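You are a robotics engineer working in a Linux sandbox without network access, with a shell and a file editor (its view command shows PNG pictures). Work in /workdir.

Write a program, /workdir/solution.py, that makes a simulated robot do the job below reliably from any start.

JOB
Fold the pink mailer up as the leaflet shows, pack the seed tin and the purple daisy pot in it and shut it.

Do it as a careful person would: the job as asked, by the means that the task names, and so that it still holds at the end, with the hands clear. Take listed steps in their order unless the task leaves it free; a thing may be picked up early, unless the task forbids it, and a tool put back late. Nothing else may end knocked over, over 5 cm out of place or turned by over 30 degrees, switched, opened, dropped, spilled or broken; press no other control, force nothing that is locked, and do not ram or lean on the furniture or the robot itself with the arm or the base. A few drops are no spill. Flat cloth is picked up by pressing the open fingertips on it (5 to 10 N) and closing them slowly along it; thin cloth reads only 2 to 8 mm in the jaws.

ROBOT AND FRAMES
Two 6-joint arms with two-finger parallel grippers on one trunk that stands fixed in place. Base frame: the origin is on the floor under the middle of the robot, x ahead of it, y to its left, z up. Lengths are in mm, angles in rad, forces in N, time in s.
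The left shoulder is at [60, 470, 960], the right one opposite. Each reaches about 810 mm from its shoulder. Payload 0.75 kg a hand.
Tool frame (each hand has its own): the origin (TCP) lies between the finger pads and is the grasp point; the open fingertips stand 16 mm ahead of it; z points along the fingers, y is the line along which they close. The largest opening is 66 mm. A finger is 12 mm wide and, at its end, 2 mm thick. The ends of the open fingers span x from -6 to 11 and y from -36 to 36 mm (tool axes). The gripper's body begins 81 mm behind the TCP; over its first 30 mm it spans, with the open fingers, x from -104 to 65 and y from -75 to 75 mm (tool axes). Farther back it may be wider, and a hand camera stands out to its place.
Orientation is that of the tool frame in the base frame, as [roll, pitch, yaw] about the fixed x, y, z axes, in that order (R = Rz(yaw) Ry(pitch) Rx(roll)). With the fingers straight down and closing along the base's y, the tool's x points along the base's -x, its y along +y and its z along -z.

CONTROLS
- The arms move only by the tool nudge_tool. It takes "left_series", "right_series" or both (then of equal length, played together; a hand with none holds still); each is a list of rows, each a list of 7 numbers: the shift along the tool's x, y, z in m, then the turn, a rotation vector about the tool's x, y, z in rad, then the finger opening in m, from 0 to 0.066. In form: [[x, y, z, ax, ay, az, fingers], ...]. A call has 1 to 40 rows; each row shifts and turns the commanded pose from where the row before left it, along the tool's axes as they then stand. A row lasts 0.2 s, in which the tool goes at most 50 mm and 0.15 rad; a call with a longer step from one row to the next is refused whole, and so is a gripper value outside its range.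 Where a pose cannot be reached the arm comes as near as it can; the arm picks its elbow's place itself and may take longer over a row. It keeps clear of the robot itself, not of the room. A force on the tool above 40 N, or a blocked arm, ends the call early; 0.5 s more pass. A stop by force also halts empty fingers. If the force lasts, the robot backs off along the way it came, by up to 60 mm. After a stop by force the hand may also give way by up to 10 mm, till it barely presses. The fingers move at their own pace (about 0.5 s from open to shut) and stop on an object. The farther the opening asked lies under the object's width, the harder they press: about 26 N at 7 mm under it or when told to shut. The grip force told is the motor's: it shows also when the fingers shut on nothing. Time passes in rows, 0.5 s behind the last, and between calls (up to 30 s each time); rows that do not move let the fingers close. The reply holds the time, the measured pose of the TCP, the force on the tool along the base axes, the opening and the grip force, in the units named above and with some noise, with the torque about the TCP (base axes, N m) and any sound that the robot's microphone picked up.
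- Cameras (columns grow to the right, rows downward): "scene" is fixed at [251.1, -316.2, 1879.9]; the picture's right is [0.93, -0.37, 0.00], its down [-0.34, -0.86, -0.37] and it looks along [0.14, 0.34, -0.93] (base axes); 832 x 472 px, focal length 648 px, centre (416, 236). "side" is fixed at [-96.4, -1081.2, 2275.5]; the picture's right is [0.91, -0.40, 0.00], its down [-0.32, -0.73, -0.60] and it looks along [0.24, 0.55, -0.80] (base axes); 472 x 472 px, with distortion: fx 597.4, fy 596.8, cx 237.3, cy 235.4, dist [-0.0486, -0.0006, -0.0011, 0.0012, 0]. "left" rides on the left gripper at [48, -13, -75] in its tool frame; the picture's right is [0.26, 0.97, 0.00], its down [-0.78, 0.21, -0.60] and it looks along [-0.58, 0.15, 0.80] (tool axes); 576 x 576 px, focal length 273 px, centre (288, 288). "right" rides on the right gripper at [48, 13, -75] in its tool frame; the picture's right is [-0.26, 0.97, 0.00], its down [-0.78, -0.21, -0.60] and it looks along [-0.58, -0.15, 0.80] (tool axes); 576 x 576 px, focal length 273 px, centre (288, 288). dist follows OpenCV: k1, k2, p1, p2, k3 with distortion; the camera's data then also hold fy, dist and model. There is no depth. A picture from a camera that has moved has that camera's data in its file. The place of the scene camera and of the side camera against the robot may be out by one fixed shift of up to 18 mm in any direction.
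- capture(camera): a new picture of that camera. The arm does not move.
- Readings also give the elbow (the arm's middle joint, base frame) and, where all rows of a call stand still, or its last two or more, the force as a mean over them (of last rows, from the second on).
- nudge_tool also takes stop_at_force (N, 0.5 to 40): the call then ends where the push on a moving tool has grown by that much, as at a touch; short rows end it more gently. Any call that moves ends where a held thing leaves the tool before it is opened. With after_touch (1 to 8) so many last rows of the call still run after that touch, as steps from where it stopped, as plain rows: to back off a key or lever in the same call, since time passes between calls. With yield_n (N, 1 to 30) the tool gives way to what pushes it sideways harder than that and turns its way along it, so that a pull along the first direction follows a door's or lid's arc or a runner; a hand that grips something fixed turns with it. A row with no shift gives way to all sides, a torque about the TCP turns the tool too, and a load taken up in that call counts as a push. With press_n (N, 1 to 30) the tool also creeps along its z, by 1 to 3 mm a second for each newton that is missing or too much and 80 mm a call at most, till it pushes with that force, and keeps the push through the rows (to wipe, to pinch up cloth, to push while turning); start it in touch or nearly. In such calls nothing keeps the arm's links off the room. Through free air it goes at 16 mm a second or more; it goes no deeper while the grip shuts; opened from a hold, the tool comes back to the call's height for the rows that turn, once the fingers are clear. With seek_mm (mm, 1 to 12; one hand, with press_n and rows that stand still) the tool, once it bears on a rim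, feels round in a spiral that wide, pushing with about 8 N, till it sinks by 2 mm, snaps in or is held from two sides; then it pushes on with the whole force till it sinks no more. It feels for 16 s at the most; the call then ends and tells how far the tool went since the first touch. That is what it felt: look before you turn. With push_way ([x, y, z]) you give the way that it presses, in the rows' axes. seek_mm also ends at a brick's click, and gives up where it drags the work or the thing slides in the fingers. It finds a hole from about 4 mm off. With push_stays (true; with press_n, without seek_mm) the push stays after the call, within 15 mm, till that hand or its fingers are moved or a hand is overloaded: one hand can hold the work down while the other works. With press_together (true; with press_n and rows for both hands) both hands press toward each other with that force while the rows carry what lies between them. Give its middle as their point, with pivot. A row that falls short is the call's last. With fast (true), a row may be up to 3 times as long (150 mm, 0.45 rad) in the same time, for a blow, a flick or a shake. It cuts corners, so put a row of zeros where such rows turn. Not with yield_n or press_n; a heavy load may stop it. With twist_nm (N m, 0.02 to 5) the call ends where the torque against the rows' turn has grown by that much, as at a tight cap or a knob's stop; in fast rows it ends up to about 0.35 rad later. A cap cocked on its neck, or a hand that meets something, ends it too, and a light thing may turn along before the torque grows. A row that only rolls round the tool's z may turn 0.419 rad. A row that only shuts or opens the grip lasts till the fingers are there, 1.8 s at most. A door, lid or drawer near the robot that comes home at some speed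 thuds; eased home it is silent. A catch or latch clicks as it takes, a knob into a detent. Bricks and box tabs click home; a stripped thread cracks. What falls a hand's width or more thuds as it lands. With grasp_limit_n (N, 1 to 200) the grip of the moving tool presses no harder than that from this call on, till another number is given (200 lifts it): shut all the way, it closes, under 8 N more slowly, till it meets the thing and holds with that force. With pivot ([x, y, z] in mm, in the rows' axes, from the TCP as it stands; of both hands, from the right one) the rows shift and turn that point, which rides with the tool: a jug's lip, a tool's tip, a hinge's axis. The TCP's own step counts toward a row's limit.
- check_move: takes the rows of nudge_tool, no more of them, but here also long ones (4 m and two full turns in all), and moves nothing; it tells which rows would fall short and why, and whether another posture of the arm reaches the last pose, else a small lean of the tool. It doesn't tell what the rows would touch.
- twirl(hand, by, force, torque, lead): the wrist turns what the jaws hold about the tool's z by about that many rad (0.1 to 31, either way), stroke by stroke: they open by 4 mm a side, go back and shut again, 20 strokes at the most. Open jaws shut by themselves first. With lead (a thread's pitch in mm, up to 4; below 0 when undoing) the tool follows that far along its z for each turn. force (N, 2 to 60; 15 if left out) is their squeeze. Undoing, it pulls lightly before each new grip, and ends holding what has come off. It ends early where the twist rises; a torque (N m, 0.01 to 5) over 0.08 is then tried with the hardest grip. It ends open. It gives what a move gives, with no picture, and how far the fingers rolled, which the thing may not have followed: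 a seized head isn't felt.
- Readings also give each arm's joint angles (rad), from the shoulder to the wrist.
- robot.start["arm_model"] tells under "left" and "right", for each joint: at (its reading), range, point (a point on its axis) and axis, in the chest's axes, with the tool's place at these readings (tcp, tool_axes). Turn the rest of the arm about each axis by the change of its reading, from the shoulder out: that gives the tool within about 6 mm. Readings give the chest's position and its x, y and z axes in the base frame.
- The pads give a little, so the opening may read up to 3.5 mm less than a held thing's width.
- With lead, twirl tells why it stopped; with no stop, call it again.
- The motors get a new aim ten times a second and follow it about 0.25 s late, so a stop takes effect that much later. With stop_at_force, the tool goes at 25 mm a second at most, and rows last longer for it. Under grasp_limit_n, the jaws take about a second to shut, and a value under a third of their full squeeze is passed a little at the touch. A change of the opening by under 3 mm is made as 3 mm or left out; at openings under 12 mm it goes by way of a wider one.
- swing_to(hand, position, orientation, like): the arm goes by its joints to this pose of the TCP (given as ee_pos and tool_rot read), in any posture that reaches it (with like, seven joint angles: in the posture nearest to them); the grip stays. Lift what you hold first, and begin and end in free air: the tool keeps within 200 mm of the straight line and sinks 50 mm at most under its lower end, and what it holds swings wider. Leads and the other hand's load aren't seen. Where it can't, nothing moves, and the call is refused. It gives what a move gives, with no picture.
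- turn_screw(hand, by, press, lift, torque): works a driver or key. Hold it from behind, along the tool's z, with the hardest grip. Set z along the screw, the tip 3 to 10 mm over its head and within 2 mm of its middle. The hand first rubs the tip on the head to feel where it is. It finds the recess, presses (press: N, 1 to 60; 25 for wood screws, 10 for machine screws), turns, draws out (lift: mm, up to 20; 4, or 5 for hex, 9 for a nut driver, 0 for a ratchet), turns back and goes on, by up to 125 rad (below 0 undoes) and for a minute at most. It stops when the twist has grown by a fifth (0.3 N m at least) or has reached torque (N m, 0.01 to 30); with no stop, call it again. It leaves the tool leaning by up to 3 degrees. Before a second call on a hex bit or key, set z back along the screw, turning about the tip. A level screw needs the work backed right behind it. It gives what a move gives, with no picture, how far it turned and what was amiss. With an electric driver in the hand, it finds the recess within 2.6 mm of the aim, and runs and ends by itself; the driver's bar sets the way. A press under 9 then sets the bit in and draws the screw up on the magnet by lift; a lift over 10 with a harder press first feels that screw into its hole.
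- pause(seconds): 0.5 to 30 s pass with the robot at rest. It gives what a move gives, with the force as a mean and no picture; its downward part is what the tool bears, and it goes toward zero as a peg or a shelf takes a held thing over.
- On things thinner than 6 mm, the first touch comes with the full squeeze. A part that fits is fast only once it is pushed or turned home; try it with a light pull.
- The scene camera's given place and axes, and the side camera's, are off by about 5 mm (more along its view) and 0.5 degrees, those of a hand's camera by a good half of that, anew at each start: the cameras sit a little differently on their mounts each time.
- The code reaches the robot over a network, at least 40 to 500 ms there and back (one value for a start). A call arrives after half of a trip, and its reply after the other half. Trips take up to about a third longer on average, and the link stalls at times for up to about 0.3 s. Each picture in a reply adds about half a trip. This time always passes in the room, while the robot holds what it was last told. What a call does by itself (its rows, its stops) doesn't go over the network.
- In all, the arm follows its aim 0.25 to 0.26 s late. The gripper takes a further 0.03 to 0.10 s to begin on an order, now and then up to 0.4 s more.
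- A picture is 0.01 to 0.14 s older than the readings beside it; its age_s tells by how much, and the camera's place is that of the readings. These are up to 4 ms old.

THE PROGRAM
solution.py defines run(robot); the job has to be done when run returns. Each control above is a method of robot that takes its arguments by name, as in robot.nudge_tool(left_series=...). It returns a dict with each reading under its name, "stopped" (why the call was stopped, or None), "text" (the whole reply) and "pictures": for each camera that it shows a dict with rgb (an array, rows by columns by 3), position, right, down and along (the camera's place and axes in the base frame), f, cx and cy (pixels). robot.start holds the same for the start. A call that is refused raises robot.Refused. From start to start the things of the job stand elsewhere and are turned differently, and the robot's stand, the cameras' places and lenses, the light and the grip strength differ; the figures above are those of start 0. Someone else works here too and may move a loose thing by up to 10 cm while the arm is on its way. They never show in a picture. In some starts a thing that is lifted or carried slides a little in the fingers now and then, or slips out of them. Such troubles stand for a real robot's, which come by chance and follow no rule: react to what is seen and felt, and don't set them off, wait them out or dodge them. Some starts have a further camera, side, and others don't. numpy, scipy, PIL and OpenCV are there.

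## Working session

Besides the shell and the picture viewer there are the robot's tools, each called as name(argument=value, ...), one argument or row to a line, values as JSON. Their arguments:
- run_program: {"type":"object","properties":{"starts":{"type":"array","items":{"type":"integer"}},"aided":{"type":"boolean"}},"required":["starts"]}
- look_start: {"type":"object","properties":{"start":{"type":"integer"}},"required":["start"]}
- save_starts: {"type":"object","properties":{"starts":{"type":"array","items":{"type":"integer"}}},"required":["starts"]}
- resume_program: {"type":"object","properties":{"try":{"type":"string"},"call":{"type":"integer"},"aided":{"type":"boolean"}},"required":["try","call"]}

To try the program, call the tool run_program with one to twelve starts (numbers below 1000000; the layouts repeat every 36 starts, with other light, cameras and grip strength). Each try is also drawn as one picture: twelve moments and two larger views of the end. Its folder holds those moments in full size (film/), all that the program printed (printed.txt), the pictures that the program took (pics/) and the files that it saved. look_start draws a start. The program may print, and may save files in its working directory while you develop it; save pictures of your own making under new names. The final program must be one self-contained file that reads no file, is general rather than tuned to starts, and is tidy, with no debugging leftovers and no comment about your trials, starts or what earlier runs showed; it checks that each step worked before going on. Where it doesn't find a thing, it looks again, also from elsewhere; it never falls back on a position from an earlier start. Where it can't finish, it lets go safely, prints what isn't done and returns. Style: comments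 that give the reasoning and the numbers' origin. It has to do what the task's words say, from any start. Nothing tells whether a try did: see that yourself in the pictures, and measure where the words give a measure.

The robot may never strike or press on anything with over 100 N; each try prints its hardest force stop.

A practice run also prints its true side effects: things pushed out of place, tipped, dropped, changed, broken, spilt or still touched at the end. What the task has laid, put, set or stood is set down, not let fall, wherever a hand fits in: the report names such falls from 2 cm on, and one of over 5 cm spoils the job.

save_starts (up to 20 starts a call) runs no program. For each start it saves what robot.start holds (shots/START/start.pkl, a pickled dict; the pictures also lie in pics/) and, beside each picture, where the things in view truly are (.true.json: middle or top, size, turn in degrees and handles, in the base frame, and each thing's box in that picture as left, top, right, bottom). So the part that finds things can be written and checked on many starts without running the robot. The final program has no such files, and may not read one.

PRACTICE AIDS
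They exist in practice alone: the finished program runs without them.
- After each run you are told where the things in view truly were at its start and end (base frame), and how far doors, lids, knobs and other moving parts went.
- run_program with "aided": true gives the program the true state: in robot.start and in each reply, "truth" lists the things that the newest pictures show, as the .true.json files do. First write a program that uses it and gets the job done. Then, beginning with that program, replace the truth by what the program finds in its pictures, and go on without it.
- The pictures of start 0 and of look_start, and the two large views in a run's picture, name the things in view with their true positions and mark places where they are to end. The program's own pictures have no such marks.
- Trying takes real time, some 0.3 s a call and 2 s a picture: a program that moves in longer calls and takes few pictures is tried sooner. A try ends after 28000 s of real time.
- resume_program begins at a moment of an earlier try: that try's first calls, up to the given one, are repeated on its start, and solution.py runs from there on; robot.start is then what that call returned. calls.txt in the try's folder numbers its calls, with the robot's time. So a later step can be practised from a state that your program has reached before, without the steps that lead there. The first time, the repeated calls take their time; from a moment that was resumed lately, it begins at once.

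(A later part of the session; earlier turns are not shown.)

```bash
cd /workdir; sed -n 1,240p dev/e35.py
```

```text
def standby(S,A,h):
    if A.arm[h].push.any(): let_go(A,h,85)
    A.travel(h,Goal(mv(h,-30,215,150),mp(h,-90,60,0),TIP,OPEN))
def front2(S,A):
    S.watch=['front']; v=-62; side_hold(S,A,Rr,F=26); a0=S.ang['front']; d=min(15,64.2*np.sin(np.radians(a0))-2)
    def W(a,F=0,off=0):
        w=np.interp(a,[90,120,150],[66,30,3]); R=pointing(0,np.interp(a,[90,150],[80,68]),-90)
        u,z=arc(a,64.2 if a<80 else 64.2-d,1.4+off); p=vec(-54-u,v,z+1.4)+(d*R[:,2] if a<80 else 0)
        fu,fz=arc(a,-F); return Goal(p,R,pad_tip(1,w),w,(-fu,0,fz) if a<90 else (0,0,-F))
    g=W(a0); A.travel(L,Goal(g.point+(-10,0,50),g.axes,g.tip,g.width),[g,W(150)]); A.move({L:Goal(g.point+(-10,0,0))},free=True); A.settle(L)
    A.move({L:[W(a0,2)]+[W(a,4) for a in np.linspace(a0+4,60,6)]},step=5); S.show('60',[L])
    A.move({L:[W(70,3),W(79,2),W(90)]}); S.show('90',[L])
    A.move({L:[W(a,(a-90)/9) for a in range(100,141,10)]}); S.show('140',[L])
    A.move({L:W(156,12)},step=5); S.show('156',[L])
    A.move({L:[W(a,(a-90)/9) for a in range(140,89,-10)]+[W(79,0,6),Goal((-80,v,95))]}); S.show('done',[L]); expect(S,front=88); standby(S,A,L); let_go(A,Rr); S.show('end',[L]); S.sync()
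def sweep(S,A,h,wall):
    su=1 if wall=='back' else -1; nm=f'{h} {wall} ear'; base=dict(S.ang); S.watch=[nm,wall]
    def E(a,off=4,s=42):
        return Goal(on_panel(nm,{**base,nm:a},su*(54+12),(80+s)*SIDE[h],-off),mp(h,-90-su*np.interp(a,[0,110],[30,-5]),40,0),TIP,0)
    g=E(base[nm],22); A.travel(h,Goal(g.point+mv(h,0,25,15),g.axes,TIP,0),[E(a) for a in(0,50,110)]); A.move({h:g},free=True); A.settle(h)
    for a in(10,25,45,70,95,120): A.move({h:E(a)},step=6); S.show(f'{a}',[h])
    A.move({h:[E(a) for a in(100,80,60,45)]+[E(45,14)]}); S.show('off',[h]); p,R=A.aim(h); A.move({h:Goal(A.tip(h)-40*R[:,2])}); expect(S,**{nm:60}); S.sync()
def wall_hold(S,A,h,F=16,angle=88):
    R=mp(h,-90,68,180); c=vec(2.5,0,0)
    def P(a,r=45): return on_panel('front',{'front':a},-54-r,36*SIDE[h])
    a=S.ang['front']; A.travel(h,Goal(P(a)-50*R[:,2],R,c,50),[Goal(P(angle))]); A.move({h:Goal(P(a))},free=True)
    A.move({h:Goal(P(angle),width=8)},step=3); A.move({h:Goal(width=0)},rest=2); A.move({h:Goal(push=(0,0,-F))}); S.show('held',[h]); S.sync()
def wall_free(S,A,h):
    A.move({h:Goal(push=(0,0,0))}); A.move({h:Goal(width=45)},rest=2); p,R=A.aim(h); A.move({h:Goal(A.tip(h)-55*R[:,2])}); standby(S,A,h)
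def nudge_side(S,A,h):
    S.watch=[h+' outer',h+' top',h+' inner']
    def W(t,F=8):
        p=chain_point(h,0,t,63.8)-(0,0,1.4); return Goal(p,push=F*unit(chain_point(h,0,t,0)-chain_point(h,0,t,60)))
    G=[W(a) for a in (3,6,12,18,26,34,42,50,58,66)]
    friction_lift(S,A,h,mv(h,SIDE_U,218.9,0),mv(h,0,1,0),mp(h,-90,80,-90),G); A.move({h:G}); S.show('66',[h])
    A.move({h:[W(66,0),Goal(W(66).point+mv(h,0,30,8))]}); S.show('off',[h]); expect(S,**{h+' top':10,h+' inner':10})
def side_axes(h,D):
    s=SIDE[h]; D=np.radians(D); z=vec(-.1,-s*np.cos(D),-np.sin(D)); up=vec(0,-s*np.sin(D),np.cos(D)); R=axes_of(z,up)
    return (R,1) if R[0,0]>0 else (axes_of(z,-up),-1)
def on_inner(h,o,top,inner,r,off): return on_panel(h+' inner',{h+' outer':o,h+' top':top,h+' inner':inner},SIDE_U,(155.1+r)*SIDE[h],-off)
def raise_side(S,A,h):
    o0,p0,t0=(S.ang[f'{h} {k}'] for k in('outer','top','inner')); S.watch=[h+' outer',h+' top',h+' inner']; R,y=side_axes(h,50)
    d=min(20,(on_inner(h,o0,p0,t0,63.8,0)[2]-4)/np.sin(np.radians(72)))
    def G(o,t,back=0):
        if o+t<72: p=on_inner(h,o,p0,t-p0,63.8,1.4+back)+d*R[:,2]-(2+.42*d)*y*R[:,1]
        else: p=on_inner(h,o,p0,t-p0,63.8-d,3+back)
        return Goal(p,R,pad_tip(y,0),0)
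    t=p0+t0+14; way=[G(o,t) for o in np.linspace(o0,90,10)]; g=G(o0,p0+t0); p=g.point+mv(h,0,14,0)
    A.travel(h,Goal(p-40*R[:,2],R,g.tip,0),way); A.move({h:Goal(p)},free=True); A.settle(h); A.move({h:g},step=6)
    A.move({h:way}); S.show('up',[h]); A.move({h:way[-2:4:-1]+[G(35,t-10,15)]}); S.show('off',[h]); expect(S,**{h+' outer':46})
def roll(S,A,h):
    s=SIDE[h]; o0,p0,t0=(S.ang[f'{h} {k}'] for k in('outer','top','inner')); S.watch=[h+' outer',h+' top',h+' inner']
    def G(o,top,inner,r,back=0):
        t=top+inner; D=np.interp(o+t,[75,130,180,270],[38,48,50,87]); R,y=side_axes(h,D)
        p=on_inner(h,o,top,inner,r,np.interp(o+t,[72,130,270],[3.4,2.4,1.4])+back)
        w=np.clip((84.8+np.interp(t,[60,110],[10,0])-s*p[1])/np.sin(np.radians(D)),20 if t<150 else 0,OPEN)
        return Goal(p,R,pad_tip(y,w),w)
    up=[G(o,p0,t0+3,14) for o in np.linspace(o0,91,5)]
    way=[(91,25,38,15),(91,45,42,17),(91,65,46,20),(90,80,52,24),(90,88,62,29),(90,90,76,35),(90,90,88,40)]
    g=G(o0,p0,t0,14,12); A.travel(h,Goal(g.point-30*g.axes[:,2],g.axes,g.tip,g.width),up+[G(*x) for x in way]); A.move({h:g},free=True); A.settle(h)
    A.move({h:up},step=10); S.show('up',[h]); S.keep('up')
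    for x in way: A.move({h:G(*x)},step=6); S.show(str(x),[h])
    A.move({h:Goal(width=0,tip=TIP)},rest=4); S.show('shut',[h]); S.keep('shut')
    A.move({h:Goal(width=24)},rest=3); S.show('open',[h]); A.move({h:Goal(A.tip(h)+(0,0,70))}); S.show('off',[h]); standby(S,A,h)
def regrip(S,A,h): standby(S,A,h); wall_hold(S,A,h)
def wing_at(h,th,la,om,w=None,beta=20,at=(165,100),push=None):
    Q,t=panel_poses({'back':th,'lid':la,h+' wing':om})[h+' wing']
    return Goal(Q@vec(at[0],at[1]*SIDE[h],0)+t,Q@mp(h,-90-beta,0,-90),vec(2.5,0,0),w,push)
def right_back(S,A,h):
    S.watch=['back','front','left top','left inner']; th,la,om=S.ang['back'],S.ang['lid'],S.ang[h+' wing']
    g=wing_at(h,th,la,om,45); A.travel(h,Goal(g.point-55*g.axes[:,2],g.axes,g.tip,45),[g,wing_at(h,92,0,0)]); A.move({h:g},free=True); A.move({h:Goal(width=0)},rest=3); S.show('wing')
    for a in(82,86,90,92): A.move({h:wing_at(h,a,0,0)},step=4); S.show(f'back{a}')
def free(S,A):
    A.move({L:Goal(width=0,push=(0,0,-6))},grasp_limit_n=5,rest=3); S.show('light',[L]); wall_free(S,A,Rr); S.show('free')
def down(S,A):
    for w,F in((0,10),(0,16),(0,24)):
        A.move({L:Goal(width=w,push=(0,0,-F))},rest=3); S.show(f'w{w} F{F}',[L])
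    A.move({L:Goal(width=0)},rest=3,grasp_limit_n=200); S.show('hard',[L])
    A.move({L:Goal(width=24,push=(0,0,0))},rest=3); S.show('open',[L])
def holder(S,A):
    standby(S,A,L); hold(A,Rr,(-10,-45),mp(Rr,-90,50,0),22); S.sync()
def raise_side(S,A,h):
    S.watch=[h+' outer',h+' top',h+' inner']; t0=S.ang[h+' top']+S.ang[h+' inner']; d=min(17,63.8*np.sin(np.radians(t0))-3); R=mp(h,-90,80,-90); y=SIDE[h]
    def W(t,F=0):
        w=np.interp(t,[50,78],[50,10]); return Goal(on_inner(h,0,0,t,63.8,1.4)+d*R[:,2],R,pad_tip(y,w),w,F*unit(on_inner(h,0,0,t,0,0)-on_inner(h,0,0,t,60,0)))
    def P(o,t): return Goal(on_inner(h,o,0,t-o,63.8-d,0),mp(h,-90,t,-90),TIP,0)
    g=W(t0); A.move({h:[Goal(g.point+mv(h,0,16,30),R,g.tip,g.width),Goal(g.point+mv(h,0,12,0))]},free=True)
    A.move({h:[W(t0,2)]+[W(t,3) for t in np.linspace(t0+4,60,6)]+[W(70,1),W(79)]},step=6); S.show('79',[h])
    A.move({h:Goal(width=0,tip=TIP)},rest=2); S.show('pinch',[h])
    A.move({h:[P(o,np.interp(o,[0,60,88],[80,90,108])) for o in np.linspace(0,88,12)]}); S.show('up',[h])
    A.move({h:[P(70,95),P(50,80)]}); A.move({h:Goal(width=30)},rest=2); p,R=A.aim(h); A.move({h:Goal(A.tip(h)-35*R[:,2])}); S.show('off',[h]); expect(S,**{h+' outer':46})
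def cap(S,A,h,D=30):
    s=SIDE[h]; o0,p0,t0=(S.ang[f'{h} {k}'] for k in('outer','top','inner')); S.watch=[h+' outer',h+' top',h+' inner','back','front']; R,y=side_axes(h,D)
    def G(o,top,lift=0,F=0):
        c=on_inner(h,o,top,0,0,0); n=y*R[:,1]; p=c+(1.4+lift)*n+9*R[:,2]
        a=np.radians(o); out=vec(0,s*np.sin(a),-np.cos(a)); w=np.clip(((p-vec(0,83.4*s,1.4))@out-1.8)/(n@out),10,OPEN)
        return Goal(p,R,pad_tip(y,w),w,(0,0,-F))
    g=G(o0,p0,22); way=[G(o,p0,np.interp(o,[o0,80,90],[22,16,8])) for o in np.linspace(o0,90,6)]
    A.travel(h,Goal(g.point-40*R[:,2],R,g.tip,g.width),way); A.move({h:g},free=True); A.settle(h)
    A.move({h:way},step=8); S.show('up',[h])
    for top,F in((30,0),(45,0),(60,2),(75,4),(90,6),(90,12),(90,20)): A.move({h:G(90,top,0,F)},step=3); S.show(f'{top} {F}',[h])
def tuck_in(S,A,h):
    o=OTHER[h]; s=SIDE[h]; wall_free(S,A,o); S.show('free')
    R=side_axes(o,52)[0]; A.travel(o,Goal(vec(-10,-5*s,75),R,TIP,0),[Goal(vec(-10,74*s,18))]); A.move({o:Goal(vec(-10,25*s,25))},free=True); S.show('in',[o])
    for v,z,F in((50,20,0),(62,17,0),(70,16,0),(74,16,2),(74,16,8)): A.move({o:Goal(vec(-10,v*s,z),push=(0,F*s,0))},step=5); S.show(f'v{v}')
    A.move({o:[Goal(vec(-10,45*s,25),push=(0,0,0)),Goal(vec(-10,10*s,75))]}); S.show('out',[o])
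def earsH(S,A,h):
    standby(S,A,h); floor_hold(S,A,OTHER[h],-25*SIDE[h]); sweep(S,A,h,'back'); pinch_over(S,A,h,f'{h} back ear',(54+30,79.85*SIDE[h]),22,26)
    sweep(S,A,h,'front'); pinch_over(S,A,h,f'{h} front ear',(-54-30,79.85*SIDE[h]),22,26); standby(S,A,h)
def wing_hold(S,A,h,F=6,angle=86):
    S.watch=['back']; th,la,om=S.ang['back'],S.ang['lid'],S.ang[h+' wing']
    g=wing_at(h,th,la,om,45); A.travel(h,Goal(g.point-55*g.axes[:,2],g.axes,g.tip,45),[g,wing_at(h,92,0,0)]); A.move({h:g},free=True)
    A.move({h:wing_at(h,angle,0,0,8)},step=3); A.move({h:Goal(width=0)},rest=2); A.move({h:Goal(push=(0,0,-F))}); S.show('held',[h]); S.sync()
def ear(S,A,h,wall): pinch_over(S,A,h,f'{h} {wall} ear',((1 if wall=='back' else -1)*(54+30),79.85*SIDE[h]),22,26)
def earsR(S,A):
    standby(S,A,Rr); wing_hold(S,A,L); ear(S,A,Rr,'back'); wall_free(S,A,L); wall_hold(S,A,L); ear(S,A,Rr,'front')
def leaning(h,D,lean=.05):
    s=SIDE[h]; D=np.radians(D); z=vec(lean,-s*np.cos(D),-np.sin(D)); up=vec(0,-s*np.sin(D),np.cos(D)); R=axes_of(z,up)
    return (R,1) if R[0,0]>0 else (axes_of(z,-up),-1)
def nudge_side(S,A,h):
    S.watch=[h+' outer',h+' top',h+' inner']; R,y=leaning(h,80)
    def W(t,F=8):
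        p=chain_point(h,0,t,63.8)-(0,0,1.4); return Goal(p,push=F*unit(chain_point(h,0,t,0)-chain_point(h,0,t,60)))
    G=[W(a) for a in (3,6,12,18,26,34,42,50,58,66)]; edge=mv(h,SIDE_U,218.9,0); out=mv(h,0,1,0)
    A.travel(h,Goal(edge+9*out+(0,0,45),R,pad_tip(-y),OPEN),[Goal(edge)]+G); A.move({h:Goal(edge+9*out+(0,0,6))},free=True); A.settle(h)
    A.move({h:[Goal(edge+6*out),Goal(push=(0,0,-10))]},step=3); S.show('table',[h]); z=vec(0,0,A.tip(h)[2])
    A.move({h:[Goal(edge+6*out+z,push=(0,0,-6)),Goal(edge+z,push=-11*out+(0,0,-6))]},step=3); S.show('edge',[h])
    A.move({h:G}); S.show('66',[h])
    A.move({h:[W(66,0),Goal(W(66).point+mv(h,0,30,8))]}); S.show('off',[h]); expect(S,**{h+' top':1,h+' inner':26})
def raise_side(S,A,h):
    S.watch=[h+' outer',h+' top',h+' inner']; t0=S.ang[h+' top']+S.ang[h+' inner']; d=min(17,63.8*np.sin(np.radians(t0))-3); R,y=leaning(h,80); y=-y
    def W(t,F=0):
        w=np.interp(t,[50,78],[50,10]); return Goal(on_inner(h,0,0,t,63.8,1.4)+d*R[:,2],R,pad_tip(y,w),w,F*unit(on_inner(h,0,0,t,0,0)-on_inner(h,0,0,t,60,0)))
    def P(o,t): return Goal(on_inner(h,o,0,t-o,63.8-d,0),leaning(h,t)[0],TIP,0)
    g=W(t0); A.move({h:[Goal(g.point+mv(h,0,16,30),R,g.tip,g.width),Goal(g.point+mv(h,0,12,0))]},free=True)
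    A.move({h:[W(t0,2)]+[W(t,3) for t in np.linspace(t0+4,60,6)]+[W(70,1),W(79)]},step=6); S.show('79',[h])
    A.move({h:Goal(width=0,tip=TIP)},rest=2); S.show('pinch',[h])
    A.move({h:[P(o,np.interp(o,[0,82],[80,88])) for o in np.linspace(0,82,12)]}); S.show('up',[h])
    A.move({h:[P(65,80),P(45,70)]}); A.move({h:Goal(width=30)},rest=2); p,R=A.aim(h); A.move({h:Goal(A.tip(h)-35*R[:,2])}); S.show('off',[h]); expect(S,**{h+' outer':43})
def upright(h,lean=.15):
    R=axes_of(vec(lean,0,-1),vec(0,1,0)); return R if R[0,0]>0 else R@yawed(np.pi)
def clamp(S,A,h):
    S.watch=['back','front',h+' back ear',h+' front ear']; R=upright(h); o=OTHER[h]
    A.travel(h,Goal(mv(h,2,76,90),R,TIP,36),[Goal(mv(h,5,80,2))]); A.move({h:Goal(mv(h,14,77,16))},free=True); A.settle(h); S.show('over',[h])
    A.move({h:Goal(mv(h,14,79.85,16),width=0)},grasp_limit_n=3,rest=6); S.show('light',[h])
    A.move({h:Goal(mv(h,5,79.85,8))},step=3); S.show('slid',[h])
    A.move({h:[Goal(mv(h,5,79.85,2.5)),Goal(push=(0,0,-6))]},step=3); S.show('down',[h])
    A.move({h:Goal(push=(0,0,-18))},grasp_limit_n=200,rest=2); S.show('hard',[h])
    wall_free(S,A,o); S.show('free',[h]); S.sync(); expect(S,back=90,front=90)
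def cap(S,A,h,D=30,u=15):
    s=SIDE[h]; o0,p0,t0=(S.ang[f'{h} {k}'] for k in('outer','top','inner')); S.watch=[h+' outer',h+' top',h+' inner','back','front']; R=mp(h,-72,D,0)
    def G(o,off=4): p=on_inner(h,o,p0,t0,8,off); return Goal((u,*p[1:]),R,TIP,0)
    way=[G(o) for o in np.linspace(o0,90,6)]; g=G(o0,14)
    A.travel(h,Goal(g.point-30*R[:,2],R,TIP,0),way); A.move({h:g},free=True); A.settle(h)
    A.move({h:way},step=8); S.show('up',[h])
    for v,z,F in((80,80,0),(75,78,0),(69,75,2),(64,71,4),(64,70,8),(64,70,14)): A.move({h:Goal(mv(h,u,v,z),push=mv(h,0,-F/4,-F))},step=3); S.show(f'{v} {F}',[h])
def unclamp(S,A,h):
    A.move({h:Goal(push=(0,0,0))}); A.move({h:Goal(width=14)},rest=2); A.move({h:Goal(A.tip(h)-85*A.aim(h)[1][:,2])}); S.show('free')
def tuck_in(S,A,h,u=-22):
    o=OTHER[h]; s=SIDE[h]; R=side_axes(o,52)[0]
    def G(a,F=0): v,z=arc(a,46,-4); return Goal(mv(h,u,76.5-v,66.2-z),R,TIP,0,mv(h,0,F,0))
    G=lambda a,F=0:Goal(mv(h,u,76.5-46*np.cos(np.radians(a))-3.5*np.sin(np.radians(a)),66.2-46*np.sin(np.radians(a))+5*np.cos(np.radians(a))),R,TIP,0,mv(h,0,F,0))
    A.travel(o,Goal(mv(h,u,15,95),R,TIP,0),[G(90)]); A.move({o:[G(a) for a in(0,20,40,55)]},free=True); S.show('in')
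    for a,F in((70,0),(80,0),(86,0),(90,0),(90,3),(90,8)): A.move({o:G(a,F)},step=5); S.show(f'a{a} {F}')
    A.move({o:[G(70),G(45),Goal(mv(h,u,15,95))]}); S.show('out',[o]); let_go(A,h); S.show('off',[h])

def need(S,name,lo,hi):
    if type(S.robot).__name__!='Fake' and name not in S.stale and not lo<=S.ang[name]<=hi: raise Trouble(f'{name} is {S.ang[name]}')
def earsR(S,A):
    earsH(S,A,Rr); need(S,'right back ear',90,110); need(S,'right front ear',90,110)
def lid_back(S,A,h):
    need(S,'back',86,93); need(S,'front',86,93); S.watch=['lid',h+' wing']; th,la,om=S.ang['back'],S.ang['lid'],S.ang[h+' wing']
    g=wing_at(h,th,la,om,45); A.travel(h,Goal(g.point-55*g.axes[:,2],g.axes,g.tip,45),[g,wing_at(h,90,-34,-10)]); A.move({h:g},free=True); A.move({h:Goal(width=0)},rest=2)
    A.move({h:[wing_at(h,90,a,-14) for a in(-8,-16,-24,-34)]}); S.show('bent',[h]); A.move({h:[wing_at(h,90,a,-3) for a in(-24,-14)]})
    A.move({h:Goal(width=45)},rest=2); p,R=A.aim(h); A.move({h:Goal(A.tip(h)-55*R[:,2])}); S.show('off',[h]); expect(S,lid=-12,left_wing=0)
def tilted(A,o,p,R,deg):
    s=SIDE[o]; Q=turn((-s*np.radians(deg),0,0)); c=vec(0,83.4*s,0); return Goal(c+Q@(p-c),Q@R,TIP,None,(0,0,0))
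def cap(S,A,h,u=15):
    s=SIDE[h]; o=OTHER[h]; S.watch=[h+' outer',h+' top',h+' inner']; p0,R0=A.aim(o); p0=p0+R0@TIP
    def G(a):
        R=mp(h,-78,np.interp(a,[40,90],[38,30]),0); c,n=np.cos(np.radians(a)),np.sin(np.radians(a))
        if a<=60: return Goal(mv(h,u,83.4+135.5*c-34*.5+4*.87,1.4+135.5*n-34*.87-4*.5),R,TIP,0)
        r=np.interp(a,[60,90],[101.5,80]); return Goal(mv(h,u,83.4+r*c+4*n,1.4+r*n-4*c),R,TIP,0)
    R=mp(h,-78,38,0); A.travel(h,Goal(mv(h,u,240,30),R,TIP,0),[G(a) for a in(20,60,90)]); A.move({h:Goal(mv(h,u,232,9))},free=True); A.settle(h)
    A.move({o:tilted(A,o,p0,R0,10)},step=6); S.show('tilt')
    A.move({h:Goal(mv(h,u,203,9))},step=8); S.show('under',[h]); A.move({h:G(24)},step=8); S.show('lifted',[h])
    A.move({o:[tilted(A,o,p0,R0,0),Goal(push=(0,0,-14))],h:[G(30),G(36)]},step=6); S.show('level')
    A.move({h:[G(a) for a in(44,52,60)]}); S.show('60',[h]); A.move({h:[G(a) for a in(68,76,84,90)]}); S.show('90',[h]); need(S,h+' outer',70,95)
    for v,z,F in((80,80,0),(75,78,0),(69,75,2),(64,71,4),(64,70,8),(64,70,14)): A.move({h:Goal(mv(h,u,v,z),push=mv(h,0,-F/4,-F))},step=3); S.show(f'{v} {F}',[h])
    need(S,h+' top',70,120)

def clamp(S,A,h):
    S.watch=['back','front',h+' back ear',h+' front ear']; R=upright(h,.36); o=OTHER[h]
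    A.travel(h,Goal(mv(h,-8,76,92),R,TIP,36),[Goal(mv(h,5,80,2))]); A.move({h:Goal(mv(h,12,77,21))},free=True); A.settle(h); S.show('over',[h])
    A.move({h:Goal(mv(h,12,79.85,21),width=0)},grasp_limit_n=3,rest=6); S.show('light',[h])
    A.move({h:Goal(mv(h,7,79.85,8))},step=3); S.show('slid',[h])
    A.move({h:[Goal(mv(h,6,79.85,2.5)),Goal(push=(0,0,-6))]},step=3); S.show('down',[h])
    A.move({h:Goal(push=(0,0,-16))},grasp_limit_n=200,rest=2); S.show('hard',[h])
    wall_free(S,A,o); S.show('free',[h]); S.sync(); expect(S,back=90,front=90)

def lid_back(S,A,h):
    S.watch=['lid',h+' wing']; th,la,om=S.ang['back'],S.ang['lid'],S.ang[h+' wing']
    g=wing_at(h,th,la,om,45); A.travel(h,Goal(g.point-55*g.axes[:,2],g.axes,g.tip,45),[g,wing_at(h,90,-34,-10)]); A.move({h:g},free=True); A.move({h:Goal(width=0)},rest=2)
    A.move({h:[wing_at(h,90,a,-14) for a in(-8,-16,-24,-38)]}); S.show('bent',[h]); A.move({h:[wing_at(h,86,a,-3) for a in(-24,-14)]})
    A.move({h:Goal(width=45)},rest=2); p,R=A.aim(h); A.move({h:Goal(A.tip(h)-55*R[:,2])}); S.show('off',[h]); expect(S,lid=-12,left_wing=0,back=78)
def flap_goal(h,a,u=15):
    R=mp(h,-78,np.interp(a,[40,90],[38,30]),0); c,n=np.cos(np.radians(a)),np.sin(np.radians(a))
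    if a<=60: return Goal(mv(h,u,83.4+135.5*c-34*.5+4*.87,1.4+135.5*n-34*.87-4*.5),R,TIP,0)
    r=np.interp(a,[60,90],[101.5,80]); return Goal(mv(h,u,83.4+r*c+4*n,1.4+r*n-4*c),R,TIP,0)
def under(S,A,h,u=15):
    o=OTHER[h]; S.watch=[h+' outer',h+' top',h+' inner']; p0,R0=A.aim(o); p0=p0+R0@TIP; A.arm[o].tip=TIP; G=lambda a:flap_goal(h,a)
    R=mp(h,-78,38,0); A.travel(h,Goal(mv(h,u,240,30),R,TIP,0),[G(a) for a in(20,60,90)]+[roll_goal(h,*x) for x in((84,3,3,13),(91,60,8,12),(90,95,50,28),(90,90,88,40))]); A.move({h:Goal(mv(h,u,232,9))},free=True); A.settle(h)
    A.move({o:tilted(A,o,p0,R0,10)},step=6); S.show('tilt')
    A.move({h:Goal(mv(h,u,203,9))},step=8); S.show('under',[h]); A.move({h:G(24)},step=8); S.show('lifted',[h])
    A.move({o:[tilted(A,o,p0,R0,0),Goal(push=(0,0,-14))],h:[G(30),G(36)]},step=6); S.show('level')
    A.move({h:[G(a) for a in(44,52)]}); S.show('52',[h]); expect(S,**{h+' outer':52}); need(S,h+' outer',35,70); S.sync()
def ear_press(S,A,h):
    S.watch=['back','front',h+' back ear',h+' front ear']; R=mp(h,-84,26,0); c=vec(10,0,3); f0,b0=S.ang['front'],S.ang['back']
    def G(f,b,F=0,up=0,less=0):
        P,Q=(on_panel(f'{h} {w} ear',{**S.ang,'front':f,'back':b},su*(54+55),(79.85+37)*SIDE[h]) for w,su in(('front',-1),('back',1)))
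        return Goal((P+Q)/2+(0,0,up),R,c,float(np.clip(Q[0]-P[0]-12-less,0,OPEN)),(0,0,-F))
    g=G(f0,b0,0,14); A.travel(h,Goal(g.point-25*R[:,2],R,c,g.width),[G(90,90)]); A.move({h:g},free=True); A.settle(h); S.show('over',[h])
    A.move({h:[G(f0,b0),G(f0,b0,5)]},step=4); S.show('touch',[h]); m=max(f0,b0)
    for a in(m,84,88,92): A.move({h:G(a,a,6)},step=3,rest=1); S.show(f'{a}',[h])
    A.move({h:[G(92,92,8,-1,6),G(92,92,14,-1,6)]},step=3,rest=1); S.show('tight',[h]); expect(S,front=91,back=91); need(S,'front',86,95); need(S,'back',86,95); S.sync()
def cap(S,A,h,u=15):
    S.watch=[h+' outer',h+' top',h+' inner','front','back']; G=lambda a:flap_goal(h,a)
    A.move({h:[G(a) for a in(60,68,76,84,90)]}); S.show('90',[h]); need(S,h+' outer',70,95)
    for v,z,F in((80,80,0),(75,78,0),(69,75,2),(64,71,4),(64,70,8),(64,70,14)): A.move({h:Goal(mv(h,u,v,z),push=mv(h,0,-F/4,-F))},step=3); S.show(f'{v} {F}',[h])
    expect(S,**{h+' outer':90,h+' top':90,h+' inner':10}); need(S,h+' top',70,120)
def unpress(S,A,h):
    A.move({h:[Goal(push=(0,0,0)),Goal(A.tip(h)+(0,0,15))]}); S.show('free')
def take(S,A): standby(S,A,L); wall_hold(S,A,Rr)

def cap(S,A,h,u=15):
    S.watch=[h+' outer',h+' top',h+' inner','front','back']; G=lambda a:flap_goal(h,a)
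    A.move({h:[G(a) for a in(60,68,76)]}); S.show('76',[h]); A.move({h:[G(a) for a in(84,90)]}); S.show('90',[h]); need(S,h+' outer',70,95)
    for v,z,F in((80,80,0),(75,78,0),(69,75,2),(64,71,4),(64,70,8),(64,70,14)): A.move({h:Goal(mv(h,u,v,z),push=mv(h,0,-F/4,-F))},step=3); S.show(f'{v} {F}',[h])
    need(S,h+' top',55,130); S.keep('pressed')
    A.move({h:[Goal(mv(h,u,70,80),push=(0,0,0)),Goal(mv(h,u,110,85)),Goal(mv(h,u,160,80))]}); S.show('off',[h]); expect(S,**{h+' outer':48,h+' top':48,h+' inner':5})
```

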